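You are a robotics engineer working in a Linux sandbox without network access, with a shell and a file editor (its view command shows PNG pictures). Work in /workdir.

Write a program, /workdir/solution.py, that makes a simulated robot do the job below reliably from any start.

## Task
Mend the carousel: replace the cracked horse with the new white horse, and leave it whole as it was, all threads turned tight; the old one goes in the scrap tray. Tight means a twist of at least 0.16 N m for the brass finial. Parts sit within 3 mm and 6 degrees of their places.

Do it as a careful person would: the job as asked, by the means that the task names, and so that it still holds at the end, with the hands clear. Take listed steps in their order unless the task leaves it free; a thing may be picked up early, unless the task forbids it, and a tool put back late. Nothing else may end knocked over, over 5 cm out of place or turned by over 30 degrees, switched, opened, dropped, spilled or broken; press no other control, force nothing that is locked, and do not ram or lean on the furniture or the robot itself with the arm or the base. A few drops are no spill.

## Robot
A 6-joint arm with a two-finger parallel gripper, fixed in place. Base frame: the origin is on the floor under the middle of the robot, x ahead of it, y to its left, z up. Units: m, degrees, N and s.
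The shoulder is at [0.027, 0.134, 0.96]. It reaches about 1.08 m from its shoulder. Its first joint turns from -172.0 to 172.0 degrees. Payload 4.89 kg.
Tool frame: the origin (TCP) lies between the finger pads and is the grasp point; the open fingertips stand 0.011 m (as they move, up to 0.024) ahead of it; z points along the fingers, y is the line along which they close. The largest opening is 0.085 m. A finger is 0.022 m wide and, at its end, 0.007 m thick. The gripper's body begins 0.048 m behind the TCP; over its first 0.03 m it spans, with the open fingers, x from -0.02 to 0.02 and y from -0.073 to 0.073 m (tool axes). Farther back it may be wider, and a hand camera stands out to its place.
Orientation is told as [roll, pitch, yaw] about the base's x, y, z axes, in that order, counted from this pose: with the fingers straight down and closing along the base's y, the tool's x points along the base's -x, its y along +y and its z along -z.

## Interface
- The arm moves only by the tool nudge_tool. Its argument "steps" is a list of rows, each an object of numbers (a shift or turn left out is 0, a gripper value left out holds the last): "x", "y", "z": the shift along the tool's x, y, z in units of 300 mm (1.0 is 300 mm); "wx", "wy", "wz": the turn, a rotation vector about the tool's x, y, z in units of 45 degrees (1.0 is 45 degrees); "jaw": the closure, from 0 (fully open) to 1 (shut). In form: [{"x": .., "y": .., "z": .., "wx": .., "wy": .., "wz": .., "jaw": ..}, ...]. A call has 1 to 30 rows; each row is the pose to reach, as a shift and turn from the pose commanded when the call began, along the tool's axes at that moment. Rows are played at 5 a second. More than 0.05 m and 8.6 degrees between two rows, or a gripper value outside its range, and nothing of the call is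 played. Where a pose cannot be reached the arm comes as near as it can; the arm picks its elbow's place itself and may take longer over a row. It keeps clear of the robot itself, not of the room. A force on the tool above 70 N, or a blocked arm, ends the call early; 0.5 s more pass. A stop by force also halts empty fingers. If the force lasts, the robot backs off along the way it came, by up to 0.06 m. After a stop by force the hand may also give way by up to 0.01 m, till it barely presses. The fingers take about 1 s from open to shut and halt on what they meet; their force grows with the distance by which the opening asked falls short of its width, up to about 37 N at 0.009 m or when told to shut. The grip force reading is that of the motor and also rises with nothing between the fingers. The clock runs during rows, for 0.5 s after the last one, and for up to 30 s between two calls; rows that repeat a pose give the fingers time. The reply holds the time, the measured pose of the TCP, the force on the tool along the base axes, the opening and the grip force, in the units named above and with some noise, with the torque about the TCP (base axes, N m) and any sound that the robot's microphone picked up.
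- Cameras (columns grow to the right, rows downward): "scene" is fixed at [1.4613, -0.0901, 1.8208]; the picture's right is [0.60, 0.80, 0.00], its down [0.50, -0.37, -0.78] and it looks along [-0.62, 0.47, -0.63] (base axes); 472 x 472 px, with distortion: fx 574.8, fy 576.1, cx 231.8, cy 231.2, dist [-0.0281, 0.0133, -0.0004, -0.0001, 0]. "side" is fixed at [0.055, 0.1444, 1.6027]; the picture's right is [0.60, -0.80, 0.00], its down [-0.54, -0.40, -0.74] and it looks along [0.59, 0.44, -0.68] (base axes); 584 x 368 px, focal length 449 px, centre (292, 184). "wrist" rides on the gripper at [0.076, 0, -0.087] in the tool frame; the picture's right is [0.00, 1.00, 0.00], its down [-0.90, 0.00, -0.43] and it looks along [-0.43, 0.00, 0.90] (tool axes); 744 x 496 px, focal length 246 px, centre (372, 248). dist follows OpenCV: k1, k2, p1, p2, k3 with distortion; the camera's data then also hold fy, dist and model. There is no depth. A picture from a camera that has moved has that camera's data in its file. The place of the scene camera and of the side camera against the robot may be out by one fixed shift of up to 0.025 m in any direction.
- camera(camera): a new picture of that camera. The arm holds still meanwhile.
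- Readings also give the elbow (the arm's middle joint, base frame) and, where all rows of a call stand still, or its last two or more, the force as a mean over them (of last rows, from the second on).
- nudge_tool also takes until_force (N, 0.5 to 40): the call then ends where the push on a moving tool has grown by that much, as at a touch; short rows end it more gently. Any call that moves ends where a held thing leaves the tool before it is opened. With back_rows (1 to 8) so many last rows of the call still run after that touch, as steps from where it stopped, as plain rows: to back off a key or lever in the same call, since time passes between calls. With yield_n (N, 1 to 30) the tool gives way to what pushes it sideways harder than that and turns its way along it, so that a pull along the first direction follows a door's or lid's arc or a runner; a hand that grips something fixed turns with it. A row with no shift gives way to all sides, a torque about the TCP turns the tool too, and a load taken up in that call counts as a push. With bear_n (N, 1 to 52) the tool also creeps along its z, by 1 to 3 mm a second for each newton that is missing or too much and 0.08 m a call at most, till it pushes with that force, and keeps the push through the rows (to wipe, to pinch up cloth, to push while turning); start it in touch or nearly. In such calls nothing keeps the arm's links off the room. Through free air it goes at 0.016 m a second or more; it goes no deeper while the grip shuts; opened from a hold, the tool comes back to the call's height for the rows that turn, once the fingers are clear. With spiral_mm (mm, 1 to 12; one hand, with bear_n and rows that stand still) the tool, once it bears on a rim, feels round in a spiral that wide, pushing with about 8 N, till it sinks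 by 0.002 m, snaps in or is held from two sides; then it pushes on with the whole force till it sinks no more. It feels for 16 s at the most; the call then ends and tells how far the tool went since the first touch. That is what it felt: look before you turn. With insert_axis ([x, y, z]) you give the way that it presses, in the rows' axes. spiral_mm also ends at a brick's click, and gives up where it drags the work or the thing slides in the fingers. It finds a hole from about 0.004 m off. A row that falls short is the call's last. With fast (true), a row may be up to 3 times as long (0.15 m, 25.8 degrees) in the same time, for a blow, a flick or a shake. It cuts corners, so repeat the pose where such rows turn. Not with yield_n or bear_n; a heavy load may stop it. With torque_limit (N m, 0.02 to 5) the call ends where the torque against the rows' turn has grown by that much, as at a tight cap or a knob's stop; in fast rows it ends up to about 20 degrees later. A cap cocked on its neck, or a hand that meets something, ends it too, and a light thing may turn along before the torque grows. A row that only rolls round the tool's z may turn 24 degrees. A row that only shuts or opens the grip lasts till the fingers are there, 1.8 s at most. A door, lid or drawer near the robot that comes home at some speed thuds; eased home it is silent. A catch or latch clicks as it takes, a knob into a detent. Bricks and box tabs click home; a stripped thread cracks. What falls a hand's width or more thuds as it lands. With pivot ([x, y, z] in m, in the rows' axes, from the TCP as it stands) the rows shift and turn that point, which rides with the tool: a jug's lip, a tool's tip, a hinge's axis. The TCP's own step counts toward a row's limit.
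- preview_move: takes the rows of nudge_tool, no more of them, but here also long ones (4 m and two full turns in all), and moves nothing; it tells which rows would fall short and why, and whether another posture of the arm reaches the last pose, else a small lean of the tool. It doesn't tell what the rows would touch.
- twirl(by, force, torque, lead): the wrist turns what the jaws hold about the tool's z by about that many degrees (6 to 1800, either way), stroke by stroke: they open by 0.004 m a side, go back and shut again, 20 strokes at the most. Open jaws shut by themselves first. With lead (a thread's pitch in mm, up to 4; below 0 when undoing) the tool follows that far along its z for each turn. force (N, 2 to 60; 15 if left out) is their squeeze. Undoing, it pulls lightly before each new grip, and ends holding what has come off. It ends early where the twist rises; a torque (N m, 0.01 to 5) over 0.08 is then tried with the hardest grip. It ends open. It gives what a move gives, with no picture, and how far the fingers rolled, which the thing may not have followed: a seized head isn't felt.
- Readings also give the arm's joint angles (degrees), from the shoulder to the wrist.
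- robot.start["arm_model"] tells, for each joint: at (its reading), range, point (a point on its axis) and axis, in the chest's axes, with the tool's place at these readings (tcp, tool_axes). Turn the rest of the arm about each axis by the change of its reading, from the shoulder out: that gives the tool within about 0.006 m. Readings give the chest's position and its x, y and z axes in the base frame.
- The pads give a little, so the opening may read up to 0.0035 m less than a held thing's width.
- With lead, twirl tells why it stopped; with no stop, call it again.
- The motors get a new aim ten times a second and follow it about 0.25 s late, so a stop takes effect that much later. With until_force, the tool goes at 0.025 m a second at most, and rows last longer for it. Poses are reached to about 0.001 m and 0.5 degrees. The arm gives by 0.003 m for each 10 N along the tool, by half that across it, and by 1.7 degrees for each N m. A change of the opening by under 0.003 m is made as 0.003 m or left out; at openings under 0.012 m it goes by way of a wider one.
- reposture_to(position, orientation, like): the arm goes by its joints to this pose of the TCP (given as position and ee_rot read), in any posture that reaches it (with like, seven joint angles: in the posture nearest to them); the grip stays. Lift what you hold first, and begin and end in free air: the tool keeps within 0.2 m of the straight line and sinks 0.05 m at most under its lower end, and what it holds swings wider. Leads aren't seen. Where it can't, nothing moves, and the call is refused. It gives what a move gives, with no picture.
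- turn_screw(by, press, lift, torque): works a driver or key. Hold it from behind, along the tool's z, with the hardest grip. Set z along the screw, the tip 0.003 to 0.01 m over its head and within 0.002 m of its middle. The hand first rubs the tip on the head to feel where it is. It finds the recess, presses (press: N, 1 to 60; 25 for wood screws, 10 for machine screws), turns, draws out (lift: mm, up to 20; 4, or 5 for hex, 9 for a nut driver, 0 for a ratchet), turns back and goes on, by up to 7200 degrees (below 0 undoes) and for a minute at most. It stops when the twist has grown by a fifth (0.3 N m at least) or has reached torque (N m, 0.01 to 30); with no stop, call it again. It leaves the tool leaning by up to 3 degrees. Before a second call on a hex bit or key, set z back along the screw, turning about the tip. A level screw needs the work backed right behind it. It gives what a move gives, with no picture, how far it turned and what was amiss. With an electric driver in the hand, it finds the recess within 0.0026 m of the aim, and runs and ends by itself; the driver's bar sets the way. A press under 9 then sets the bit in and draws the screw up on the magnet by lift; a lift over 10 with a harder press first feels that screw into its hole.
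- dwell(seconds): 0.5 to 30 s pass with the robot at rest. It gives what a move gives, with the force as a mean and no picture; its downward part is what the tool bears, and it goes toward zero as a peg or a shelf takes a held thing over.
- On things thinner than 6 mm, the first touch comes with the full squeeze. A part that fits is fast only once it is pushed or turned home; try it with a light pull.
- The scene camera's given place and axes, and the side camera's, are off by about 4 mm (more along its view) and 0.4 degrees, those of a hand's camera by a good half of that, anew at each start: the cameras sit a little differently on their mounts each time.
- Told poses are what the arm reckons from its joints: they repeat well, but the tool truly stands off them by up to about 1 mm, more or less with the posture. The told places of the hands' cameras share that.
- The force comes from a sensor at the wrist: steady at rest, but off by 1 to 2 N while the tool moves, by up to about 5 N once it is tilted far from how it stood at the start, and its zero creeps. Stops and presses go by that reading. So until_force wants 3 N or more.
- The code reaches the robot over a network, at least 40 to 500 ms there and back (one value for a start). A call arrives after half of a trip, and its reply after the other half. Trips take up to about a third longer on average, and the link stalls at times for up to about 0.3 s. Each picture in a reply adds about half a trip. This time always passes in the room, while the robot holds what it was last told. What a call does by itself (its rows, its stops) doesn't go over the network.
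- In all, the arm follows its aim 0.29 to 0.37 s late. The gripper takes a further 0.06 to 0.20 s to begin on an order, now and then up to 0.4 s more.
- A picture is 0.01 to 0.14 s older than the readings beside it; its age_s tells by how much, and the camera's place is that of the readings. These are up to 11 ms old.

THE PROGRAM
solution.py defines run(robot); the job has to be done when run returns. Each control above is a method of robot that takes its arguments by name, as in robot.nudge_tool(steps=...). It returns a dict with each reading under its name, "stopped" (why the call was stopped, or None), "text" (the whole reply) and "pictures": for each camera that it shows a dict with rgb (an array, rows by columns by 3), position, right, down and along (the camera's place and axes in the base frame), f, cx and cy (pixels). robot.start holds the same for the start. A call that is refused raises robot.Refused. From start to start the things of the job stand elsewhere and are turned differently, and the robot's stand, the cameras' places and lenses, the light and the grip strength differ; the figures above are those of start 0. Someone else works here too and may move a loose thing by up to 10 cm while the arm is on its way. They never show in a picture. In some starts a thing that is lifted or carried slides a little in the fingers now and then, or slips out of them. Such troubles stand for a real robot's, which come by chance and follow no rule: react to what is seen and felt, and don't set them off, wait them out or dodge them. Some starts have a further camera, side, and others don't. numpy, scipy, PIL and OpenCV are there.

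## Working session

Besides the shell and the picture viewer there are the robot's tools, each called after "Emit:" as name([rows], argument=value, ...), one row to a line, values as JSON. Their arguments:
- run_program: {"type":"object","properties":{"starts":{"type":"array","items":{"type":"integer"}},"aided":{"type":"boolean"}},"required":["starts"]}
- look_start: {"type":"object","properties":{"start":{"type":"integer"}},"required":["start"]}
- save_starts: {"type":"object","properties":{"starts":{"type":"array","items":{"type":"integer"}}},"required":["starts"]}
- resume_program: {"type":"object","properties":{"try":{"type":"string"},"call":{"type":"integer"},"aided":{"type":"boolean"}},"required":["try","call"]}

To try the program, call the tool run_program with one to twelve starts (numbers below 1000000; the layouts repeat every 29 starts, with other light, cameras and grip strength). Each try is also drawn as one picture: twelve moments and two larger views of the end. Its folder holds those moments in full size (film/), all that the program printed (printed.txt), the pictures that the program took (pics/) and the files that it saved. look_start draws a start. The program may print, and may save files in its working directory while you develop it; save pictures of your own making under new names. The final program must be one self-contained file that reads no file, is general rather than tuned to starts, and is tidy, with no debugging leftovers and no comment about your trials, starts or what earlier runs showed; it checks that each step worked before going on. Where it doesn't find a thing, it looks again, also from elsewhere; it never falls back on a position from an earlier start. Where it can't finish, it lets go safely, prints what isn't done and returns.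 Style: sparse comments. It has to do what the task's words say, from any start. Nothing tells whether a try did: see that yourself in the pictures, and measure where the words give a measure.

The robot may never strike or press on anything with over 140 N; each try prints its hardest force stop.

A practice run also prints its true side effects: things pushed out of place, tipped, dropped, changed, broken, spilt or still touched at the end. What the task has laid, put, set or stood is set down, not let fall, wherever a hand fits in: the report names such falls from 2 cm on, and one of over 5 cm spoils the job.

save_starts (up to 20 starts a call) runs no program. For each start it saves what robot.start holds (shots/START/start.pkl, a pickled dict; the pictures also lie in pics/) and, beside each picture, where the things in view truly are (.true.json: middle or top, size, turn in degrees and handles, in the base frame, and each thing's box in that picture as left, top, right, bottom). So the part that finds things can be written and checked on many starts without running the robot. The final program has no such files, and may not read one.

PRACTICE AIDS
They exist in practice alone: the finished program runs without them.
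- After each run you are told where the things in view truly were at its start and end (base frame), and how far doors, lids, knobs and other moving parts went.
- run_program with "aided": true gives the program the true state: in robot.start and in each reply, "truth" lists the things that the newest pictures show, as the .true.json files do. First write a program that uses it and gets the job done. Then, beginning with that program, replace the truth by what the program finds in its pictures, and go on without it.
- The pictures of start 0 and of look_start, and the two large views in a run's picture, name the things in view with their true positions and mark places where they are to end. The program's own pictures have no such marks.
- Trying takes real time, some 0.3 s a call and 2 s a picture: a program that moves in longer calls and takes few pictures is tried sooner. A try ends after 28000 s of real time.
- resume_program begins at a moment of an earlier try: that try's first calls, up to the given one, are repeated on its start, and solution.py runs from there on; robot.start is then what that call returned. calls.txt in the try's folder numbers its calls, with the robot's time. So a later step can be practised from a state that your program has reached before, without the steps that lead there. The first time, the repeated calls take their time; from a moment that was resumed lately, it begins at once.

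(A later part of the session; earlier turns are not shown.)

```bash
cd /workdir && ls && wc -l src/*.py && cat dev/build.sh && cat dev/lint.py && cat src/p0_head.py src/p1_geom.py
```

```text
__pycache__
dev
pics
runs
shots
solution.py
src
start0
   15 src/p0_head.py
  284 src/p1_geom.py
  470 src/p2_parts.py
  154 src/p3_arm.py
  127 src/p4_room.py
  417 src/p5_job.py
  466 src/p6_steps.py
 1933 total
#!/bin/bash
# usage: build.sh [extra dev files...]; no args = final program
cd /workdir; cat src/p*.py "$@" > solution.py; python3 -m py_compile solution.py && wc -l solution.py
import ast, sys, builtins, re
src=open('solution.py').read(); tree=ast.parse(src)
top=set(dir(builtins))
for n in tree.body:
    if isinstance(n,(ast.FunctionDef,ast.ClassDef)): top.add(n.name)
    elif isinstance(n,(ast.Import,ast.ImportFrom)):
        for a in n.names: top.add((a.asname or a.name).split('.')[0])
    else:
        for m in ast.walk(n):
            if isinstance(m,ast.Name) and isinstance(m.ctx,ast.Store): top.add(m.id)
def check(fn, outer):
    stores={m.id for m in ast.walk(fn) if isinstance(m,ast.Name) and isinstance(m.ctx,ast.Store)}
    stores|={m.arg for m in ast.walk(fn) if isinstance(m,ast.arg)}
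    stores|={m.name for m in ast.walk(fn) if isinstance(m,(ast.FunctionDef,ast.ExceptHandler)) and m is not fn and m.name}
    loads={m.id for m in ast.walk(fn) if isinstance(m,ast.Name) and isinstance(m.ctx,ast.Load)}
    for l in loads-stores-outer: print('undefined',fn.name,l)
    for s in stores-loads-{'_','self'}: print('unused local',fn.name,s)
for n in tree.body:
    if isinstance(n,ast.FunctionDef): check(n,top)
    if isinstance(n,ast.ClassDef):
        for f in n.body:
            if isinstance(f,ast.FunctionDef): check(f,top)
names=top-set(dir(builtins))
names|={f.name for n in tree.body if isinstance(n,ast.ClassDef) for f in n.body if isinstance(f,ast.FunctionDef)}
attrs_st={m.attr for m in ast.walk(tree) if isinstance(m,ast.Attribute) and isinstance(m.ctx,ast.Store)}
attrs_ld={m.attr for m in ast.walk(tree) if isinstance(m,ast.Attribute) and isinstance(m.ctx,ast.Load)}
for n in sorted(names):
    if not n.startswith('__') and len(re.findall(r'\b%s\b'%n,src))<2: print('unused',n)
print('attrs stored never loaded',attrs_st-attrs_ld)
for i,l in enumerate(src.split('\n')):
    if len(l)>120: print('long',i+1)
"""Mend the carousel: swap the cracked horse for the new one and close it up again.

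Every part is located by fitting a small 3D edge model to pictures of the hand camera.
Each step is checked by sight or touch and repeated if it did not work.
"""
from contextlib import suppress
from copy import copy
from itertools import product, takewhile

import cv2
import numpy as np
from scipy.spatial.transform import Rotation

MM = 0.001
EX, EY, EZ = np.eye(3)


# ---------------------------------------------------------------- geometry

def unit(v):
    return v / np.maximum(np.linalg.norm(v, axis=-1, keepdims=True), 1e-12)


def wrap(angle, period=360.0):
    return (angle + period / 2) % period - period / 2


def turned(axis, degrees):
    return Rotation.from_rotvec(np.radians(degrees) * np.asarray(axis, float)).as_matrix()


def heading(degrees):
    a = np.radians(degrees)
    return np.stack([np.cos(a), np.sin(a), np.zeros_like(a)], -1)


def bearing(v):
    return float(np.degrees(np.arctan2(v[1], v[0])))


def gap(a, b):
    """Distance as seen from above."""
    return float(np.hypot(a[0] - b[0], a[1] - b[1]))


def at_height(p, z):
    return np.array([p[0], p[1], z], float)


class Pose:
    def __init__(self, p, R=None):
        self.p = np.array(p, float)
        self.R = np.eye(3) if R is None else R

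    def __call__(self, points):
        return self.p + np.asarray(points) @ self.R.T

    def __matmul__(self, other):
        return Pose(self(other.p), self.R @ other.R)

    def inv(self):
        return Pose(-self.R.T @ self.p, self.R.T)

    @property
    def yaw(self):
        return bearing(self.R[:, 0])

    @property
    def lean(self):
        return float(np.degrees(np.arccos(np.clip(self.R[2, 2], -1, 1))))

    @property
    def course(self):
        """The bearing towards which it leans."""
        return bearing(self.R[:, 2])


def upright(p, yaw=0.0):
    return Pose(p, turned(EZ, yaw))


def leaning(lean, roll=0.0):
    """An attitude: rolled about its own z, then tipped over towards x."""
    return turned(EY, lean) @ turned(EZ, roll)


def raised(pose, by):
    return Pose(pose.p + by * EZ, pose.R)


def between(start, end):
    """The shift (m) and turn (degrees) from one pose to the other, in the first one's axes."""
    local = start.inv() @ end
    return np.r_[local.p, Rotation.from_matrix(local.R).as_rotvec(degrees=True)]


def moved(pose, move):
    return pose @ Pose(move[:3], turned(move[3:], 1))


def close(a, b, distance, angle):
    miss = between(a, b)
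    return np.linalg.norm(miss[:3]) < distance and np.linalg.norm(miss[3:]) < angle


# ---------------------------------------------------------------- pictures

class View:
    """A picture with its camera. The hand camera's mount is a shared 6-vector of corrections."""

    def __init__(self, picture, opening=None, mount=None, balance=1.0):
        self.rgb = cv2.GaussianBlur(np.float32(picture['rgb'] * balance), (0, 0), 0.6)
        self.told_eye = np.array(picture['position'], float)
        self.told_axes = np.array([picture[k] for k in ('right', 'down', 'along')], float)
        self.f = np.array([picture['f'], picture.get('fy') or picture['f']], float)
        self.centre = np.array([picture['cx'], picture['cy']], float) - 0.5
        self.dist = picture.get('dist')
        self.mount = np.zeros(6) if mount is None else mount
        self.clear = np.ones(self.rgb.shape[:2], np.uint8)
        if opening is not None:
            self.hide_gripper(opening)

    @property
    def eye(self):
        return self.told_eye + self.mount[:3] @ self.told_axes

    @property
    def axes(self):
        return Rotation.from_rotvec(self.mount[3:]).as_matrix() @ self.told_axes

    def hide_gripper(self, opening):
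        tool = Pose(-CAMERA_AXES @ CAMERA_AT, CAMERA_AXES)
        tip, half = fingertips(opening), opening / 2
        height, width = self.clear.shape
        for side in (-1, 1):
            corners = tool([(-0.011, side * half, -0.02), (-0.011, side * half, tip),
                            (0.011, side * half, tip), (0.011, side * (half + 0.009), tip),
                            (0.011, side * (half + 0.03), -0.02)])
            corners = corners - self.mount[:3]
            uv = self.centre + self.f * corners[:, :2] / corners[:, 2:]
            outline = np.vstack([uv, [uv[-1, 0] + side * 0.3 * width, height], [uv[0, 0], height]])
            outline[2:5, 1] -= 3
            cv2.fillPoly(self.clear, [np.round(outline).astype(np.int32)], 0)
        self.clear[int(0.81 * height):] = 0

    def hide(self, points):
        if ((points - self.eye) @ self.axes[2]).min() > 0.005:
            pixels = np.int32(np.clip(self.project(points), -9999, 9999))
            cv2.fillConvexPoly(self.clear, cv2.convexHull(pixels), 0)

    def project(self, points):
        local = (np.asarray(points) - self.eye) @ self.axes.T
        xy = local[..., :2] / np.maximum(local[..., 2:], 1e-4)
        if self.dist is not None:
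            rr = np.minimum((xy ** 2).sum(-1, keepdims=True), 1.0)
            xy = xy * (1 + rr * (self.dist[0] + rr * self.dist[1]))
        return self.centre + self.f * xy

    def sample(self, uv):
        """Colours at these pixels, and whether each is in plain sight."""
        shape = uv.shape[:-1]
        flat = np.clip(uv.reshape(-1, 2), -9, 9999).astype(np.float32)
        count = len(flat)
        grid = np.resize(flat, (count // 1024 + 1, 1024, 2))
        rgb = cv2.remap(self.rgb, grid, None, cv2.INTER_LINEAR, borderMode=cv2.BORDER_REPLICATE)
        seen = cv2.remap(self.clear, grid, None, cv2.INTER_NEAREST)
        return (rgb.reshape(-1, rgb.shape[2])[:count].reshape(*shape, -1),
                seen.reshape(-1)[:count].reshape(shape) > 0)

    def colours(self, points):
        return self.sample(self.project(points))


CAMERA_AT = np.array([0.0757, 0.0, -0.0863])
CAMERA_AXES = unit(np.array([[0, 1, 0], [-0.9028, 0, -0.4301], [-0.4301, 0, 0.9028]]))


def fingertips(opening):
    """How far the fingertips stand ahead of the TCP."""
    return float(np.sqrt(0.057 ** 2 - (opening / 2 - 0.0053) ** 2) - 0.0325)


# ---------------------------------------------------------------- edge models
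# A model maps the eye (in the part's frame) to rows of: point, tangent, outward direction and
# the colour channel that falls on the way out (zero: any change of colour).

RED, WARM, BLUE = (1, -1, 0), (1, 0, -1), (-1, 0, 1)
PALE, DARK, ANY = (0.33, 0.33, 0.33), (-0.33, -0.33, -0.33), (0, 0, 0)


def edges(points, tangent, outward, channel):
    points = np.atleast_2d(points)
    return np.hstack([np.broadcast_to(np.asarray(a, float), points.shape)
                      for a in (points, tangent, outward, channel)])


def line(a, b, outward, channel, count):
    a, b = np.asarray(a, float), np.asarray(b, float)
    steps = (np.arange(count)[:, None] + 0.5) / count
    return edges(a + steps * (b - a), unit(b - a), outward, channel)


def arc(radius, z, channel, angles, outward=None):
    out = heading(angles)
    return edges(radius * out + z * EZ, heading(angles + 90), out if outward is None else outward, channel)


def half_round(eye, far, count, spread=80):
    return bearing(eye) + 180 * far + np.linspace(-spread, spread, count)


def post(eye, foot, radius, low, high, channel, count):
    """The two flanks of an upright cylinder."""
    foot = np.asarray(foot, float)
    towards = unit(at_height(eye - foot, 0))
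    inset = min(radius / max(gap(eye, foot), 1e-6), 1.0)
    rows = []
    for side in (-1, 1):
        out = side * np.cross(EZ, towards) * np.sqrt(1 - inset ** 2) + towards * inset
        rows.append(line(foot + radius * out + low * EZ, foot + radius * out + high * EZ, out, channel, count))
    return np.vstack(rows)


def box(eye, centre, half, low, high, channel, count, yaw=0.0):
    """The outline of a square prism seen from above."""
    rows = []
    normals = heading(yaw + 90.0 * np.arange(4))
    facing = normals @ (eye - centre) > half
    for k, out in enumerate(normals):
        side = np.cross(EZ, out)
        middle = centre + half * out + (low if facing[k] else high) * EZ
        rows.append(line(middle - 0.85 * half * side, middle + 0.85 * half * side,
                         -EZ + out if facing[k] else out, channel, count))
        if facing[k] != facing[(k + 1) % 4]:
            corner = centre + half * (out + side)
            rows.append(line(corner + low * EZ, corner + high * EZ, out + side, channel, 2))
    return np.vstack(rows)


def find_edges(view, rows, pose, reach):
    """Searches across each model edge; gives the points, the pixels found, normals and flags."""
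    points = pose(rows[:, :3])
    uv = view.project(points)
    along = unit(view.project(points + 1e-4 * rows[:, 3:6] @ pose.R.T) - uv)
    normal = along[:, ::-1] * (1, -1)
    outward = view.project(points + 1e-4 * rows[:, 6:9] @ pose.R.T) - uv
    normal *= np.where((normal * outward).sum(1) < 0, -1.0, 1.0)[:, None]
    offsets = np.arange(-reach - 1, reach + 1.01, 0.5)
    grid = uv[:, None, None] + offsets[:, None, None] * normal[:, None, None] \
        + np.array([-1.0, 0.0, 1.0])[:, None] * along[:, None, None]
    rgb, seen = view.sample(grid)
    profile = rgb.mean(2)
    fall = profile[:, :-2] - profile[:, 2:]
    channel = rows[:, 9:]
    fall = np.where(channel.any(1)[:, None], np.einsum('nkc,nc->nk', fall, channel),
                    np.linalg.norm(fall, axis=2) * 0.6)
    inner, offsets = fall[:, 1:-1], offsets[2:-2]
    peak = (inner >= fall[:, :-2]) & (inner > fall[:, 2:]) & (inner > 3.5)
    best = np.argmax(peak * np.sqrt(np.abs(inner)) * np.exp(-0.7 * (offsets / reach) ** 2), 1)
    n = np.arange(len(rows))
    before, top, after = fall[n, best], fall[n, best + 1], fall[n, best + 2]
    shift = offsets[best] + 0.25 * (before - after) / np.minimum(before - 2 * top + after, -1e-6)
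    visible = seen[:, seen.shape[1] // 2, 1]
    return points, uv + np.where(peak[n, best], shift, 0)[:, None] * normal, normal, \
        peak[n, best] & visible, visible


def fit(model, views, guess, slack, reaches=(6, 4, 3, 2, 2), mount_slack=None):
    """Fits a part's pose to the pictures. slack: prior spread in x, y, z (m), lean and yaw (deg).

    With mount_slack the camera mount is refined too. The pose gets .support, the share of
    the model's visible edges that were found.
    """
    sigma = np.r_[slack[:3], np.radians([slack[3], slack[3], slack[4]]),
                  np.zeros(6) if mount_slack is None else mount_slack]
    pose, mount = Pose(guess.p, guess.R), views[0].mount
    for reach in reaches:
        found = [(view, rows := model(pose.inv()(view.eye)), *find_edges(view, rows, pose, reach)[1:])
                 for view in views]
        for scale in (reach / 2, reach / 4, reach / 4):
            drift = np.r_[pose.p - guess.p, Rotation.from_matrix(pose.R @ guess.R.T).as_rotvec(), mount]
            H, g, support = np.eye(12), -drift / np.maximum(sigma, 1e-9) * (sigma > 0), []
            for view, rows, target, normal, ok, visible in found:
                points = pose(rows[ok, :3])
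                local = (points - view.eye) @ view.axes.T
                miss = ((target[ok] - view.project(points)) * normal[ok]).sum(1)
                pull = normal[ok] * view.f / local[:, 2:]
                pull = np.c_[pull, -(pull * local[:, :2]).sum(1) / local[:, 2]]
                world = pull @ view.axes
                J = np.c_[world, np.cross(points - pose.p, world), -pull, np.cross(local, pull)] * sigma
                weight = 1 / (1 + (miss / scale) ** 2) ** 2
                H += (J.T * weight) @ J
                g += (J.T * weight) @ miss
                support.append((np.abs(miss) < 0.9).sum() / max(visible.sum(), 0.3 * len(rows)))
            step = np.linalg.solve(H, g) * sigma
            pose = Pose(pose.p + step[:3], Rotation.from_rotvec(step[3:6]).as_matrix() @ pose.R)
            mount += step[6:]
    pose.support = float(np.median(support))
    return pose
```

```bash
cd /workdir && cat src/p2_parts.py
```

```text
# ---------------------------------------------------------------- the parts (own frames, z up)

TABLE = 0.800
CANOPY_SEAT, CANOPY_RADIUS, CANOPY_BORE, HEM = 0.134, 0.075, 0.010, 0.0732
HUB_TOP, HUB_WIDTH = 0.055, 0.0293
ROD_TOP, PITCH, THREAD = 0.198, 0.001, 0.0061
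FINIAL_WIDTH, FINIAL_GRIP, FINIAL_HEIGHT = 0.025, 0.011, 0.030
RING, DECK, PEG, POLE_TOP, POLE_WIDTH = 0.050, 0.041, 0.011, 0.101, 0.004
BLOCK_HALF, BLOCK_TOP, BLOCK_SEAT = 0.0374, 0.016, 0.005
TRAY_HALF, TRAY_TOP, TRAY_FLOOR = 0.085, 0.035, 0.004


def roof_height(radius):
    return np.interp(radius, MM * np.array([22, 30, 40, 55, 70]), MM * np.array([33.8, 28.6, 23.9, 18.0, 13.7]))


def canopy_model(eye):
    if eye[2] < 0.01:
        return underside_model(eye)
    r = np.linspace(0.022, 0.068, 8)[:, None]
    z = roof_height(r)
    slope = np.gradient(z[:, 0], r[:, 0])[:, None]
    rows = [arc(0.0147, 0.0388, BLUE, half_round(eye, False, 12)),
            arc(0.0147, 0.0534, BLUE, half_round(eye, True, 12))]
    for k in range(12):
        out, cream = heading(30.0 * k), heading(30.0 * k + (90 if k % 2 else -90))
        rows.append(edges(r * out + z * EZ - 0.45 * MM * cream, out + slope * EZ, cream, RED))
        hem = 30.0 * k + np.array([6, 12, 18, 24])
        rows.append(arc(0.0727, 0.0128, (0, -0.3, 1), hem) if k % 2 else arc(0.0732, 0.0128, RED, hem))
    return np.vstack(rows)


def underside_model(eye):
    angles = np.arange(5, 360, 10)
    faces_eye = heading(angles) @ eye > CANOPY_RADIUS
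    rows = [arc(0.0748, 0.0, ANY, angles[~faces_eye]), arc(0.0752, 0.0125, ANY, angles[faces_eye]),
            arc(0.003, CANOPY_BORE, DARK, angles[::4])]
    for k in range(12):
        out, cream = heading(30.0 * k), heading(30.0 * k + (-90 if k % 2 else 90))
        rows.append(line(HEM * out + 0.001 * EZ, HEM * out + 0.009 * EZ, cream, RED, 2))
    return np.vstack(rows)


CREAM = np.array([182.0, 171.0, 146.0])
CREAM_STRIPES = 0.05 * heading(45.0 + 60 * np.arange(6)) + roof_height(0.05) * EZ


def base_model(eye):
    rows = [arc(0.0753, 0.0389, PALE, np.arange(0, 360, 7.5)),
            arc(0.0188, 0.1442, BLUE, half_round(eye, True, 12, 90)),
            post(eye, (0, 0, 0), 0.0025, 0.146, 0.196, WARM, 8)]
    for foot in RING * heading(90.0 * np.arange(4)):
        rows.append(box(eye, foot, 0.0074, 0.0406, 0.0511, WARM, 4))
        rows.append(post(eye, foot, 0.0016, 0.110, 0.140, WARM, 4))
    rows = np.vstack(rows)
    sight = rows[:, :2] - eye[:2]
    share = -(sight @ eye[:2]) / (sight ** 2).sum(1)
    nearest = eye + share[:, None] * (rows[:, :3] - eye)
    behind_column = (share < 0.98) & (np.hypot(*nearest[:, :2].T) < 0.013) & (nearest[:, 2] < 0.146)
    return rows[~behind_column]


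def block_model(eye):
    return box(eye, np.zeros(3), BLOCK_HALF, 0.0, BLOCK_TOP, WARM, 12)


def tray_model(eye):
    return box(eye, np.zeros(3), TRAY_HALF, 0.004, TRAY_TOP, WARM, 12)


def outline(eye, limbs, channel):
    """The silhouette of tapered limbs, each given by two balls (x, y, z, radius)."""
    a, b = limbs[:, 0], limbs[:, 1]
    steps = np.linspace(0, 1, 9)[:, None, None]
    balls = (a + steps * (b - a)).reshape(-1, 4)
    middles = (a + steps[1::2] * (b - a)).reshape(-1, 4)
    flank = unit(np.cross(middles[:, :3] - eye, np.tile((b - a)[:, :3], (4, 1))))
    ends = np.unique(limbs.reshape(-1, 4), axis=0)
    u = unit(np.cross(ends[:, :3] - eye, EX + 0.01))
    v = unit(np.cross(ends[:, :3] - eye, u))
    out = np.vstack([flank, -flank] + [u * np.cos(t) + v * np.sin(t) for t in np.arange(8) * np.pi / 4])
    centres = np.vstack([middles, middles] + [ends] * 8)
    points = centres[:, :3] + centres[:, 3:] * out
    rays, sight = unit(points - eye), balls[:, :3] - eye
    passes = np.sqrt(np.maximum((sight ** 2).sum(1) - (rays @ sight.T) ** 2, 0))
    outer = (passes > balls[:, 3] - 0.12 * MM).all(1)
    return edges(points[outer], np.cross(rays[outer], out[outer]), out[outer], channel)


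def limbs_of(strands):
    return MM * np.array([pair for strand in strands for pair in zip(strand, strand[1:])])


HORSE_LIMBS = limbs_of([
    [(-13, 0, 50.9, 8.2), (0.1, 0, 50.5, 7.8), (11, 0, 51.6, 8.4)],
    [(13.5, 0, 54.8, 5.7), (19.4, 0, 67.9, 4.6)],
    [(20.3, 0, 69.9, 4.6), (28.8, 0, 63.2, 2.6)],
    [(-18.7, 0, 55, 2.2), (-26.1, 0, 52.2, 3), (-27.7, 0, 39.5, 1.3)],
    [(7.9, 0, 59.6, 2), (16.5, 0, 73, 2)],
] + [[(x, side * y, z, r) for x, y, z, r in strand] for side in (1, -1) for strand in (
    [(-14.3, 4.6, 45.8, 3.5), (-14.9, 4.5, 35.7, 2.4), (-20, 4.5, 29.9, 1.7)],
    [(12, 4.5, 46.7, 3.1), (24.3, 4.6, 43.3, 2.2), (22.8, 4.3, 35.1, 1.6)],
    [(18.3, 1.5, 73.3, 0.1), (18.5, 2.6, 77, 0.8)],
)])
HORSE_COAT = MM * np.array([(x, 0, z) for x, z in (
    (-17, 51), (-14, 53), (-14, 48), (-11, 51), (7, 49), (10, 50), (13, 49), (18, 63), (20, 67), (25, 66))])
HORSE_FLESH = np.vstack([balls[:, :3] + 0.5 * balls[:, 3:] * way for way in (EX, EY, EZ, -EX, -EY, -EZ)
                         for balls in np.linspace(HORSE_LIMBS[:4, 0], HORSE_LIMBS[:4, 1], 3)])
HORSE_SADDLE = MM * np.array([(-3, 0, 54), (-1, 0, 53), (-4, 0, 56)])
HORSE_TAIL = MM * np.array([(-24, 0, 53), (-26, 0, 50)])


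def horse_model(eye):
    return np.vstack([outline(eye, HORSE_LIMBS, ANY),
                      post(eye, (0, 0, 0), 0.0016, 0.016, 0.034, WARM, 4),
                      post(eye, (0, 0, 0), 0.0016, 0.066, 0.100, WARM, 6),
                      arc(0.0062, 0.0121, WARM, half_round(eye, False, 10, 120))])


def finial_model(eye):
    radius, tip = FINIAL_WIDTH / 2, FINIAL_HEIGHT * EZ
    side = unit(np.cross(EZ, eye))
    spike = np.vstack([line(0.022 * EZ + 0.0062 * out, tip + 0.0005 * out, out + 0.6 * EZ, WARM, 4)
                       for out in (side, -side)] + [edges(tip, side, EZ, WARM)] * 3)
    sight = spike[:, :3] - eye
    behind = spike[:, :3] + sight * ((FINIAL_GRIP - spike[:, 2]) / sight[:, 2])[:, None]
    rows = [post(eye, (0, 0, 0), radius, 0.0, FINIAL_GRIP, WARM, 3), spike[np.hypot(*behind[:, :2].T) > radius]]
    for z, up in ((0.0, -1), (FINIAL_GRIP, 1)):
        angles = half_round(eye, (eye[2] - z) * up > 0, 14)
        rows.append(arc(radius, z, WARM, angles, heading(angles) + up * EZ))
    return np.vstack(rows)


def rings(*circles):
    return MM * np.vstack([r * heading(np.arange(count) * 360 / count) + z * EZ for r, z, count in circles])


def tagged(points, value):
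    return np.c_[points, np.full(len(points), value)]


# Balls (x, y, z, radius) that outline a part.
CANOPY_BALLS = tagged(rings((72, 3, 24), (72, 10.5, 24), (50, 15, 16), (27, 13, 8), (30, 25, 8), (0, 13, 1),
                            (11.7, 52, 8)), 0.003)
FINIAL_BALLS = tagged(rings((10.5, 2, 12), (10.5, 9, 12), (4, 21, 4), (0, 28, 1)), 0.002)
HORSE_BALLS = np.vstack([np.unique(HORSE_LIMBS.reshape(-1, 4), axis=0), (0, 0, 0.005, 0.005), (0, 0, 0.012, 0.006),
                         tagged(MM * np.outer((24, 36, 68, 78, 88, 99), EZ), 0.002)])


def socket_pose(base, index):
    """Where a horse stands when it is in that socket: it faces anticlockwise."""
    return base @ upright(RING * heading(90.0 * index) + DECK * EZ, 90.0 * index + 90)


# ---------------------------------------------------------------- rough search on level maps

def contrast(rgb, a, b):
    return (rgb[..., a] - rgb[..., b]) / (rgb[..., a] + rgb[..., b] + 12)


def ramp(value, low, high):
    return np.clip((value - low) / (high - low), 0, 1)


class Chart:
    """A square patch of the room, seen from above."""

    def __init__(self, centre, span, cell):
        self.centre, self.cell = centre, cell
        steps = np.arange(-span, span + cell / 2, cell)
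        self.xy = np.stack(np.meshgrid(centre[0] + steps, centre[1] + steps), -1)

    def look(self, view, z):
        points = np.dstack([self.xy, np.full(self.xy.shape[:2], z)])
        rgb, seen = view.colours(points)
        return rgb, seen & ((points - view.eye) @ view.axes[2] > 0.02)

    def distance(self, point):
        return np.linalg.norm(self.xy - np.asarray(point)[:2], axis=-1)

    def offsets(self, radius):
        n = int(radius / self.cell) + 1
        return np.meshgrid(*[np.arange(-n, n + 1) * self.cell] * 2)

    def mean(self, values, kernel):
        kernel = np.asarray(kernel, np.float32)
        return cv2.filter2D(values.astype(np.float32), -1, kernel / np.abs(kernel).sum(),
                            borderType=cv2.BORDER_CONSTANT)

    def peaks(self, score, apart, least, count=3):
        score, found = score.copy(), []
        while len(found) < count and score.max() > least:
            found.append(np.unravel_index(np.argmax(score), score.shape))
            score[self.distance(self.xy[found[-1]]) < apart] = -np.inf
        return found


def stripe_map(chart, view, z):
    """Response to a six-fold red and cream roof; its phase gives the roof's turn."""
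    dx, dy = chart.offsets(0.07)
    wave = np.exp(6j * np.arctan2(dy, dx))
    total = 0
    for radius in (0.032, 0.047, 0.062):
        rgb, seen = chart.look(view, z + roof_height(radius))
        red = ramp(contrast(rgb, 0, 1), 0.12, 0.36) * seen
        ring = np.abs(np.hypot(dx, dy) - radius) < 0.007
        total = total + chart.mean(red, ring * wave.real) + 1j * chart.mean(red, ring * wave.imag)
    return total / 3


def bare_table(rgb, seen):
    """How much each cell looks like the blue sideboard top, in the present light."""
    blue = contrast(rgb, 2, 0)
    sample = blue[seen & (blue > 0.12)]
    tint = np.median(sample) if len(sample) > 50 else 0.3
    return np.where(seen, ramp(blue, 0.35 * tint, 0.65 * tint), 0.4)


def wood(rgb):
    return ramp(contrast(rgb, 0, 2), 0.12, 0.22) * ramp(contrast(rgb, 0, 1), 0.34, 0.28)


def brass(rgb):
    return ramp(contrast(rgb, 1, 2), 0.2, 0.35)


def gold(rgb):
    """Brass in any light, but not wood."""
    red, green, blue = np.moveaxis(rgb, -1, 0)
    return ramp(contrast(rgb, 1, 2), 0.11, 0.21) * ramp((green - blue) / np.maximum(red - blue, 1), 0.48, 0.58)


def cream(rgb):
    return ramp(contrast(rgb, 0, 2), -0.06, 0.0) * ramp(contrast(rgb, 0, 1), 0.16, 0.1) * ramp(rgb[..., 1], 70, 100)


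def coat(rgb):
    return ramp(contrast(rgb, 0, 1), 0.16, 0.12) * ramp(np.abs(contrast(rgb, 0, 2) - 0.13), 0.22, 0.16) \
        * ramp(rgb[..., 1], 55, 85)


def grey(rgb):
    tone = contrast(rgb, 2, 0)
    return ramp(tone, 0.17, 0.1) * ramp(tone, -0.25, -0.17) * ramp(rgb[..., 1], 150, 115)


def shape_guesses(chart, view, z, stuff, inner, outer, square=False):
    """Poses on the table of rings or squares made of that stuff, with bare table round them."""
    rgb, seen = chart.look(view, TABLE + z)
    inside, around = np.where(seen, stuff(rgb), 0.2), bare_table(rgb, seen)
    dx, dy = chart.offsets(1.42 * (outer + 0.016))
    yaws, scores = np.arange(-45, 45, 7.5) if square else np.zeros(1), []
    for c, s, _ in heading(yaws):
        size = np.maximum(abs(c * dx + s * dy), abs(c * dy - s * dx)) if square else np.hypot(dx, dy)
        scores.append(chart.mean(inside, (size >= inner) & (size < outer)) *
                      (0.2 + 0.8 * chart.mean(around, (size > outer) & (size < outer + 0.016))))
    scores = np.array(scores)
    return [upright(at_height(chart.xy[cell], TABLE), yaws[scores[:, cell[0], cell[1]].argmax()])
            for cell in chart.peaks(scores.max(0), outer, 0.25)]


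def canopy_guesses(chart, view):
    found = []
    for z in (TABLE + CANOPY_SEAT, TABLE):
        stripes = stripe_map(chart, view, z)
        found += [(abs(stripes[cell]), at_height(chart.xy[cell], z), np.angle(stripes[cell], deg=True) / 6 - 15)
                  for cell in chart.peaks(np.abs(stripes), 0.05, 0.12, 2)]
    return [upright(p, yaw) for _, p, yaw in sorted(found, key=lambda row: -row[0])]


def base_guesses(chart, view):
    yaws = np.arange(-45, 45, 2.0)
    sockets = RING * heading(yaws[:, None] + 90.0 * np.arange(4))[:, :, None] \
        + np.linspace(DECK, DECK + PEG, 3)[:, None] * EZ
    rings = shape_guesses(chart, view, DECK / 2, cream, 0.06, CANOPY_RADIUS + 0.004)
    return [upright(p, yaws[brass(view.colours(p + sockets)[0]).mean((1, 2)).argmax()])
            for p in [at_height(chart.centre, TABLE)] + [ring.p for ring in rings]]


def finial_guesses(chart, view):
    return shape_guesses(chart, view, FINIAL_GRIP, brass, 0, FINIAL_WIDTH / 2)


def block_guesses(chart, view):
    return shape_guesses(chart, view, BLOCK_TOP, wood, 0.015, BLOCK_HALF, square=True)


def tray_guesses(chart, view):
    return shape_guesses(chart, view, TRAY_TOP, grey, 0.04, TRAY_HALF, square=True)


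def horse_likeness(view, pose):
    """How well coat, saddle and tail show where a horse in that pose would have them."""
    body, saddle, tail = (view.colours(pose(p))[0] for p in (HORSE_COAT, HORSE_SADDLE, HORSE_TAIL))
    return coat(body).mean() * (1 + ramp(contrast(saddle, 0, 1), 0.1, 0.3).mean()
                                + ramp(contrast(tail, 0, 2), 0.15, 0.35).mean()) / 3


def tanness(view, pose):
    """The cracked horse has yellowed: this is above 0 for its coat and below 0 for a white one."""
    rgb = view.colours(pose(HORSE_FLESH))[0]
    return float((coat(rgb) * (2 * ramp(contrast(rgb, 0, 2), 0.11, 0.16) - 1)).mean())


# ---------------------------------------------------------------- search in any attitude
# Marks are points of a part, listed by the stain that the pictures must show there.
# Those tagged 1 show only from above, and those tagged -1 only from below.

def stripe_marks(phase):
    angles = phase + 60.0 * np.arange(6)
    return np.vstack([tagged(r * heading(angles) + roof_height(r) * EZ, 1) for r in (0.03, 0.048, 0.064)]
                     + [tagged(HEM * heading(angles + aside) + 0.005 * EZ, -1) for aside in (21, 30, 39)])


GOLD, COAT, IVORY, SCARLET = range(4)
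FINIAL_MARKS = {GOLD: tagged(rings((11.8, 0.7, 12), (11.8, 10.3, 12), (5.5, 20.5, 6), (0, 15, 1), (0, 25, 2),
                                   (0, 28, 3)), 0)}
HORSE_MARKS = {COAT: tagged(np.vstack([HORSE_COAT, MM * np.array([(x, y, z) for y in (4.5, -4.5) for x, z in (
                   (-14.5, 43), (-15, 36), (16, 46), (24, 42))])]), 0),
               GOLD: tagged(MM * np.outer((2, 6, 10, 13, 19, 25, 31, 70, 77, 84, 91, 98), EZ), 0)}
CANOPY_MARKS = {IVORY: np.vstack([stripe_marks(45), tagged(rings((52, 10, 12), (25, 10, 6)), -1)]),
                SCARLET: stripe_marks(15)}


def stained(view, point, grain):
    """Copies of the view that hold the stains, from widely blurred to sharp."""
    rgb, scale = view.rgb, view.f[0] / np.linalg.norm(point - view.eye)

    def narrow(values):
        return cv2.morphologyEx(np.float32(values), cv2.MORPH_TOPHAT, np.ones((int(0.03 * scale) | 1,) * 2))

    pale = coat(rgb) * ramp(narrow(rgb[..., 0]) / (rgb[..., 0] + 10), 0.08, 0.25)
    stains = np.dstack([narrow(gold(rgb)), pale, cream(rgb), ramp(contrast(rgb, 0, 1), 0.16, 0.28)])
    for blur in (0.007 * grain, 0.003 * grain, 0.0015 * grain, 0.0006):
        blurred = copy(view)
        blurred.rgb = cv2.GaussianBlur(np.float32(stains * view.clear[..., None]), (0, 0), blur * scale)
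        yield blurred


def agreement(marks, views, places, attitudes):
    """For each of the poses, how well the marks lie on their stains."""
    score = 1.0
    for stain, rows in marks.items():
        points = places[:, None] + rows[:, :3] @ attitudes.transpose(0, 2, 1)
        shown = [np.where(seen, stains[..., stain], 0.3) for stains, seen in (view.colours(points) for view in views)]
        facing = [np.outer(((view.eye - places) * attitudes[..., 2]).sum(1), rows[:, 3]) >= 0 for view in views]
        score = score * np.average(shown, (0, 2), facing) ** (1 / len(marks))
    return score


def grounded(height):
    """How likely a part is to stay that high above the floor."""
    return ramp(height, -0.008, -0.002) * (0.7 + 0.3 * ramp(height, 0.005, 0.002))


class Part:
    """A thing with its last known pose; it looks the same after each turn by period degrees."""

    def __init__(self, name, model, guesses=None, period=360.0, least=0.5):
        self.name, self.model, self.guesses = name, model, guesses
        self.period, self.least, self.pose = period, least, None

    def match(self, view, guess, lean=0.0):
        found = fit(self.model, [view], guess, (0.005, 0.005, 0.0007, lean, 8))
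        if gap(found.p, guess.p) > 0.003:
            found = fit(self.model, [view], upright(at_height(found.p, guess.p[2]), found.yaw),
                        (0.005, 0.005, 0.0007, lean, 8))
        return found if found.support >= self.least else None

    def spot(self, view, centre=None):
        """Looks for the upright part at its last place, then all round. Tells whether it was found."""
        found = None
        if self.pose:
            level = TABLE + CANOPY_SEAT * (self.pose.p[2] > TABLE + CANOPY_SEAT / 2)
            found = self.match(view, upright(at_height(self.pose.p, level), self.pose.yaw))
        if not found or found.support < 0.7:
            chart = Chart(self.pose.p, 0.24, 0.002) if centre is None else Chart(centre, 0.5, 0.003)
            matches = [found] + [self.match(view, guess) for guess in self.guesses(chart, view)]
            found = max(filter(None, matches), key=lambda pose: pose.support, default=None)
        if found:
            self.adopt(found)
        return bool(found)

    def adopt(self, pose):
        """Takes on the pose, turned to the like-looking one that is nearest to the last."""
        if self.pose:
            change = self.pose.R.T @ pose.R
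            turn = bearing((change[0, 0] + change[1, 1], change[1, 0] - change[0, 1]))
            pose.R = pose.R @ turned(EZ, wrap(turn, self.period) - turn)
        self.pose = pose


class Loose(Part):
    """A part that gets carried. Each kind has its width between the fingers, balls, marks and middle,
    the footprint that it needs when set down, and the holds by which it can be picked up after a fall.
    """
    grain, doubt, trust, sways, askews, fallen = 1, 0.0, 0.45, (), (0, 25, -25), False

    def resting(self, point, R):
        """The pose in that attitude with its middle over the point, and its lowest spot at that height."""
        lowest = (self.balls[:, :3] @ R[2] - self.balls[:, 3]).min()
        return Pose(at_height(point - R @ self.middle, point[2] - lowest), R)

    def tipped(self, lean):
        """Its present attitude, tipped up or down to that lean and turned towards x."""
        return turned(EY, lean - self.pose.lean) @ turned(EZ, -self.pose.course) @ self.pose.R

    def squeezed(self, grasp):
        """Its pose in the tool's axes once the fingers have shut."""
        return grasp

    def heights(self, places, attitudes, floor):
        points = places[:, None] + self.balls[:, :3] @ attitudes.transpose(0, 2, 1)
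        return (points[..., 2] - self.balls[:, 3] - floor(points)).min(1)

    def evolve(self, stages, seed, leans, floor):
        """Breeds poses round the seed until the marks lie on their stains; half of them rest on the floor."""
        rng = np.random.default_rng(0)
        middles = seed + rng.normal(0, 0.005 * self.grain, (1200, 3))
        turns = Rotation.from_euler('ZYZ', rng.uniform((0, leans[0], 0), (360, leans[1], 360), (1200, 3)), True)
        for step in range(18):
            attitudes, fine = turns.as_matrix(), 0.86 ** step
            heights = self.heights(middles - attitudes @ self.middle, attitudes, floor)
            middles[1::2, 2] -= heights[1::2]
            heights[1::2] = 0
            places = middles - attitudes @ self.middle
            score = agreement(self.marks, stages[step // 6], places, attitudes) * grounded(heights)
            best = np.argsort(-score)[:int(150 * fine)]
            parents, noise = np.repeat(np.resize(best, 300), 2), rng.normal(0, fine, (600, 6))
            noise[:2 * len(best)] = 0
            middles = middles[parents] + 0.004 * self.grain * noise[:, :3]
            turns = Rotation.from_rotvec(0.3 * noise[:, 3:]) * turns[parents]
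        return Pose(places[best[0]], attitudes[best[0]]), score.max()

    def sightings(self, views, near, room, floor):
        """Poses in any attitude that agree with pictures of the point, the best first."""
        wide, *stages = zip(*(stained(view, near, self.grain) for view in views))
        chart, levels = room.chart, TABLE + self.grain * np.arange(0.008, 0.07, 0.012)
        votes = np.array([np.mean([(stains[..., list(self.marks)].prod(2) * seen + 0.001) ** 0.3
                                   for stains, seen in (chart.look(view, z) for view in wide)], 0) for z in levels])
        votes *= room.open() * np.exp(-2 * chart.distance(near))
        found = []
        for cell, leans in product(chart.peaks(votes.max(0), 0.02 + 0.01 * self.grain, 0.14, 5),
                                   ((0, 55), (55, 100), (80, 115), (115, 180))):
            seed = at_height(chart.xy[cell], levels[votes[:, cell[0], cell[1]].argmax()])
            guess, score = self.evolve(stages, seed, leans, floor)
            if score > 0.35:
                pose = fit(self.model, views, guess, (0.003, 0.003, 0.003, 12, 12), (4, 3, 2, 2, 2))
                pose.support *= score * grounded(self.heights(pose.p[None], pose.R[None], floor)[0])
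                found.append(pose)
        return sorted(found, key=lambda pose: -pose.support)

    def in_hand(self, view, guess, pinch):
        """Where the part is seen in the fingers: it may have slid and swayed. Shifts below doubt are ignored."""
        best = fit(self.model, [view], guess, (0.002, 0.002, 0.001, 2, 3))
        for sways, slack in (((0,), 0.001), (self.sways, 0.003)):
            for x, y, drop in product(sways, sways, (0.003, 0.006, 0.01, 0.013)):
                slid = Pose(pinch, turned((x, y, 0), 1)) @ Pose(guess.p - drop * EZ - pinch, guess.R)
                slid = fit(self.model, [view], slid, (slack, slack, 0.003, 4, 3))
                if slid.support > best.support + 0.04:
                    best = slid
            if best.support > 0.65:
                break
        if best.support < self.trust:
            return None
        if close(best, guess, self.doubt, 6):
            return guess
        return best if close(best, guess, 0.002, 3) else fit(self.model, [view], best, (0.002, 0.002, 0.003, 4, 3))
```

```bash
cd /workdir && cat src/p3_arm.py src/p4_room.py
```

```text
# ---------------------------------------------------------------- the arm

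SHOULDER = np.array([0.06, 0.0, 0.96])
ARM_SPAN, ARM_SIDE, WRIST_SIDE, WRIST_STEP, HAND_LENGTH = 0.811, 0.134, 0.127, 0.100, 0.242
ARM_NEAR, ROLL_LIMIT, FULL_OPENING = 0.355, 168.0, 0.085
DOWN = np.diag([-1.0, 1.0, -1.0])


class Trouble(Exception):
    """A step did not work out."""


class Lost(Trouble):
    """A part cannot be found or got at."""


def hand(p, yaw, tilt=0.0):
    """A tool pose: the camera looks towards yaw, and the fingers point that way by tilt."""
    return Pose(p, turned(EZ, yaw) @ turned(EY, -tilt) @ DOWN)


def backed(tool, by):
    return Pose(tool.p - by * tool.R[:, 2], tool.R)


def outward(point):
    return bearing(point - SHOULDER)


def joints(tool):
    """The reach to spare, and the angles of the first and the last joint."""
    wrist = tool.p - HAND_LENGTH * tool.R[:, 2] - SHOULDER
    first = bearing(wrist) - np.degrees(np.arcsin(ARM_SIDE / max(gap(wrist, (0, 0)), ARM_SIDE)))
    across = heading(first + 90)
    out = unit(np.cross(tool.R[:, 2], across))
    reach = ARM_SPAN - np.linalg.norm(wrist - ARM_SIDE * across - WRIST_STEP * out)
    return reach, first, bearing((-out @ tool.R[:, 0], out @ tool.R[:, 1]))


def spare(tool):
    reach, _, last = joints(tool)
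    return min(reach, (ROLL_LIMIT - abs(last)) * MM, gap(backed(tool, HAND_LENGTH).p, SHOULDER) - ARM_NEAR)


def eased(tool, margin=0.004):
    """The same pose, leaning outward as far as it takes to reach it."""
    axis = np.cross(heading(outward(tool.p)), EZ)
    for lean in range(0, 46, 2):
        pose = Pose(tool.p, turned(axis, lean) @ tool.R)
        if joints(pose)[0] > margin:
            break
    return pose


def to_state(tool):
    """Place, swing away from the vertical, and the yaw that the last joint can get to."""
    swing = unit(np.cross(tool.R[:, 2], EZ)) * np.degrees(np.arccos(np.clip(-tool.R[2, 2], -1, 1)))
    yaw = Pose(tool.p, turned(swing, -1) @ tool.R @ DOWN).yaw
    _, first, last = joints(tool)
    return np.r_[tool.p, swing[:2], first - last + wrap(yaw - first + last)]


def from_state(state):
    return Pose(state[:3], turned(np.r_[state[3:5], 0], 1) @ turned(EZ, state[5]) @ DOWN)


def waypoints(poses, pace, swing):
    states, way = [to_state(pose) for pose in poses], []
    for a, b in zip(states, states[1:]):
        count = int(max(np.linalg.norm((b - a)[:3]) / pace, np.linalg.norm((b - a)[3:]) / swing)) + 1
        way += list(np.linspace(a, b, count + 1)[1:])
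    return way


class Arm:
    """Rows count from the commanded pose, which is not told: aim estimates it from the readings."""

    def __init__(self, robot):
        self.robot, self.mount, self.balance = robot, np.zeros(6), np.ones(3)
        self.note(robot.start)

    def note(self, reply, aim=None):
        self.reply, self.width = reply, reply['width']
        self.tool = Pose(reply['position'],
                         Rotation.from_euler('xyz', reply['ee_rot'], degrees=True).as_matrix() @ DOWN)
        if aim is None or reply['stopped'] or not close(aim, self.tool, 0.004, 3):
            self.aim, self.doubt = self.tool, 4.0
        else:
            gain = self.doubt / (1 + self.doubt)
            self.aim, self.doubt = moved(aim, gain * between(aim, self.tool)), gain + 0.1

    def play(self, moves, opening=None, **options):
        """Plays rows of shift (m) and turn (degrees) in the tool's axes. Tells if it was stopped."""
        jaw = {} if opening is None else {'jaw': 1 - opening / FULL_OPENING}
        scale = np.repeat([0.3, 45.0], 3)
        rows = [dict(zip(('x', 'y', 'z', 'wx', 'wy', 'wz'), (move / scale).tolist()), **jaw) for move in moves]
        aim = None if 'bear_n' in options else moved(self.aim, moves[-1])
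        self.note(self.robot.nudge_tool(steps=rows, **options), aim)
        return bool(self.reply['stopped'])

    def follow(self, poses, pace, opening=None, **options):
        start, way = to_state(self.aim), waypoints([self.aim, *poses], pace, 7.5)
        while way:
            part = list(takewhile(lambda state: np.linalg.norm((state - start)[3:]) < 160, way[:29]))
            way, start = way[len(part):], part[-1]
            if self.play([between(self.aim, from_state(state)) for state in part + [start]], opening, **options):
                return True
        return False

    def go(self, *poses, pace=0.04, opening=None):
        goal = eased(poses[-1], -0.002)
        if spare(goal) < -0.004 or not close(goal, poses[-1], 0.001, 7):
            raise Trouble('a pose is out of reach')
        if self.follow([*poses[:-1], goal], pace, opening):
            raise Trouble(self.reply['stopped'])
        if not close(self.tool, goal, 0.008, 6):
            raise Trouble('the arm fell short')

    def settle(self, pose):
        for _ in range(3):
            if not close(self.tool, eased(pose, -0.002), 0.0006, 0.7):
                self.go(pose, pace=0.015)

    def touch(self, pose, force=3.0, pace=0.002):
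        """Moves slowly towards the pose. Tells whether something was met on the way."""
        return self.follow([pose], pace, until_force=force)

    def roll(self, degrees, advance=0.0, step=24.0, **options):
        """Turns about the tool's z; clockwise from above is positive. Tells if it was stopped."""
        count = int(abs(degrees) / step) + 1
        shares = np.minimum(np.arange(1, count + 2) / count, 1)
        return self.play(shares[:, None] * (0, 0, advance, 0, 0, degrees), **options)

    def twirl(self, **options):
        self.note(self.robot.twirl(**options))
        return self.reply['stopped'] or ''

    def jaws(self, opening):
        self.play([np.zeros(6)], opening)

    def feel(self, seconds=0.5):
        """The mean force, with the arm at rest."""
        self.note(self.robot.dwell(seconds=seconds), self.aim)
        return np.array(self.reply.get('mean force', self.reply['force']))

    def look(self):
        for _ in range(3):
            self.picture = self.robot.camera(camera='wrist')['pictures']['wrist']
            if np.linalg.norm(self.tool(CAMERA_AT) - self.picture['position']) < 0.001:
                break
            self.feel()
        return View(self.picture, self.width, self.mount, self.balance)


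# ---------------------------------------------------------------- the sideboard
# Obstacles are clouds of points, each the top of something that stands on the sideboard.

TALL = 0.27


def disc(point, radius, height):
    r, angle = np.meshgrid(np.linspace(0, radius, int(radius / 0.015) + 2), np.arange(0, 360, 10))
    return at_height(point, TABLE + height) + (r[..., None] * heading(angle)).reshape(-1, 3)


def slab(pose, half, rim, middle):
    steps = np.linspace(-half, half, int(half / 0.005))
    return pose([(x, y, rim if max(abs(x), abs(y)) == half else middle) for x in steps for y in steps])


def shell(pose, balls):
    ways = np.vstack([np.eye(3), -np.eye(3)])
    return (pose(balls[:, :3])[:, None] + balls[:, None, 3:] * ways).reshape(-1, 3)


def placed(pose, balls):
    return np.c_[pose(balls[:, :3]), balls[:, 3]]


def arm_balls(tool, opening):
    """Balls that enclose the hand, the wrist and the end of the forearm; the first four are the fingertips."""
    half = opening / 2 / MM
    tips = [(x, side * (half + 3), 18, 6) for x in (-6, 6) for side in (-1, 1)]
    links = [(0, side * y, z, r) for side in (-1, 1)
             for y, z, r in ((half + 4, 0, 11), (half + 12, -20, 20), (half / 2 + 30, -60, 32))]
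    body = [(0, 0, -95, 45), (78, 0, -99, 30), (-42, 0, -102, 29), (0, 0, -160, 52), (0, 0, -240, 75)]
    across = heading(joints(tool)[1] + 90)
    bend = backed(tool, HAND_LENGTH).p - WRIST_STEP * unit(np.cross(tool.R[:, 2], across))
    end = bend - WRIST_SIDE * across
    forearm = end + np.outer((0.09, 0.18, 0.27), unit(SHOULDER - end) + 0.15 * EZ)
    return np.vstack([placed(tool, MM * np.array(tips + links + body)), tagged([bend, end], 0.075),
                      tagged(forearm, 0.058)])


def tip_height(tool, opening):
    corners = [(x, side * (opening / 2 + 0.007), fingertips(opening)) for x in (-0.011, 0.011) for side in (-1, 1)]
    return tool(corners)[:, 2].min()


def nearby(balls, obstacles):
    low, high = (balls[:, :3] - balls[:, 3:]).min(0) - 0.03, (balls[:, :2] + balls[:, 3:]).max(0) + 0.03
    return obstacles[(obstacles > low).all(1) & (obstacles[:, :2] < high).all(1)]


def clearance(balls, obstacles):
    apart = balls[:, None, :3] - nearby(balls, obstacles)
    apart[..., 2] = np.maximum(apart[..., 2], 0)
    return (np.linalg.norm(apart, axis=2) - balls[:, 3:]).min(initial=1.0)


def lift_over(balls, obstacles):
    """By how much the balls must go up, or may come down, to just touch the obstacles."""
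    apart = nearby(balls - (0, 0, 1, 0), obstacles) - balls[:, None, :3]
    chord = balls[:, 3:] ** 2 - (apart[..., :2] ** 2).sum(2)
    return (apart[..., 2][chord > 0] + np.sqrt(chord[chord > 0])).max(initial=-1.0)


def ease(tool, obstacles, opening):
    """The smallest margin that the arm has in this pose: to its reach, the top and the obstacles."""
    if tool.R[2, 2] > -0.3:
        return -1.0
    balls = arm_balls(tool, opening)
    margin = min(spare(tool), spare(raised(tool, 0.04)), (balls[4:, 2] - balls[4:, 3]).min() - TABLE)
    return min(margin, clearance(balls, obstacles)) if margin > 0 else -1.0


class Room:
    """What the pictures, taken from above the sideboard, show of its bare top."""

    def __init__(self, views, centre):
        self.chart = Chart(centre, 0.65, 0.005)
        self.blue = np.zeros(self.chart.xy.shape[:2], np.uint8)
        self.known = np.zeros_like(self.blue, bool)
        self.see(*views)
        points = self.chart.xy[self.bare > 0]
        _, size, angle = cv2.minAreaRect(points.astype(np.float32))
        away = outward(at_height(centre, 0))
        self.facing = away + wrap(angle + 90 * (size[0] > size[1]) - away, 180)
        self.depth = self.chart.xy @ heading(self.facing)[:2]
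        self.front, self.back = self.depth[self.bare > 0].min(), self.depth[self.bare > 0].max()

    def see(self, *views):
        for view in views:
            self.blue |= bare_table(*self.chart.look(view, TABLE)) > 0.5
        bare = cv2.medianBlur(self.blue, 3)
        _, labels, stats, _ = cv2.connectedComponentsWithStats(cv2.dilate(bare, np.ones((7, 7))))
        if len(stats) < 2:
            raise Trouble('the sideboard is not seen')
        self.bare = bare * (labels == 1 + stats[1:, cv2.CC_STAT_AREA].argmax())

    def explain(self, point, radius):
        """What hides the top round this point is a known thing."""
        self.known |= self.chart.distance(point) < radius

    def open(self):
        """The cells where a fallen part could lie."""
        near_bare = cv2.dilate(self.bare, np.ones((7, 7))) > 0
        return near_bare | self.known & (self.depth > self.front) & (self.depth < self.back)

    def off_wall(self, tool, balls):
        """The pose, moved out from the wall until the balls clear it."""
        towards = heading(self.facing)
        excess = (balls[:, :3] @ towards + balls[:, 3]).max() - self.back + 0.01
        return Pose(tool.p - max(excess, 0) * towards, tool.R)

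    def free(self, obstacles):
        """For each cell, the radius of bare top round it."""
        bare = self.bare * (self.depth > self.front)
        cells = np.round((obstacles[:, :2] - self.chart.xy[0, 0]) / self.chart.cell).astype(int)
        bare[tuple(np.clip(cells, 0, len(bare) - 1).T[::-1])] = 0
        return cv2.distanceTransform(bare, cv2.DIST_L2, 5) * self.chart.cell

    def obstacles(self):
        """The wall, and whatever else hides the top; that is taken to be tall."""
        wall = (self.depth > self.back - 0.008) & (self.depth < self.back + 0.1)
        unknown = (self.depth > self.front + 0.015) & (self.bare == 0) & ~self.known & (self.depth <= self.back)
        unknown = cv2.morphologyEx(np.uint8(unknown), cv2.MORPH_OPEN, np.ones((3, 3)))
        tops = np.dstack([self.chart.xy, TABLE + np.where(wall, 2.0, TALL * unknown)])[::2, ::2]
        return tops[tops[..., 2] > TABLE]
```

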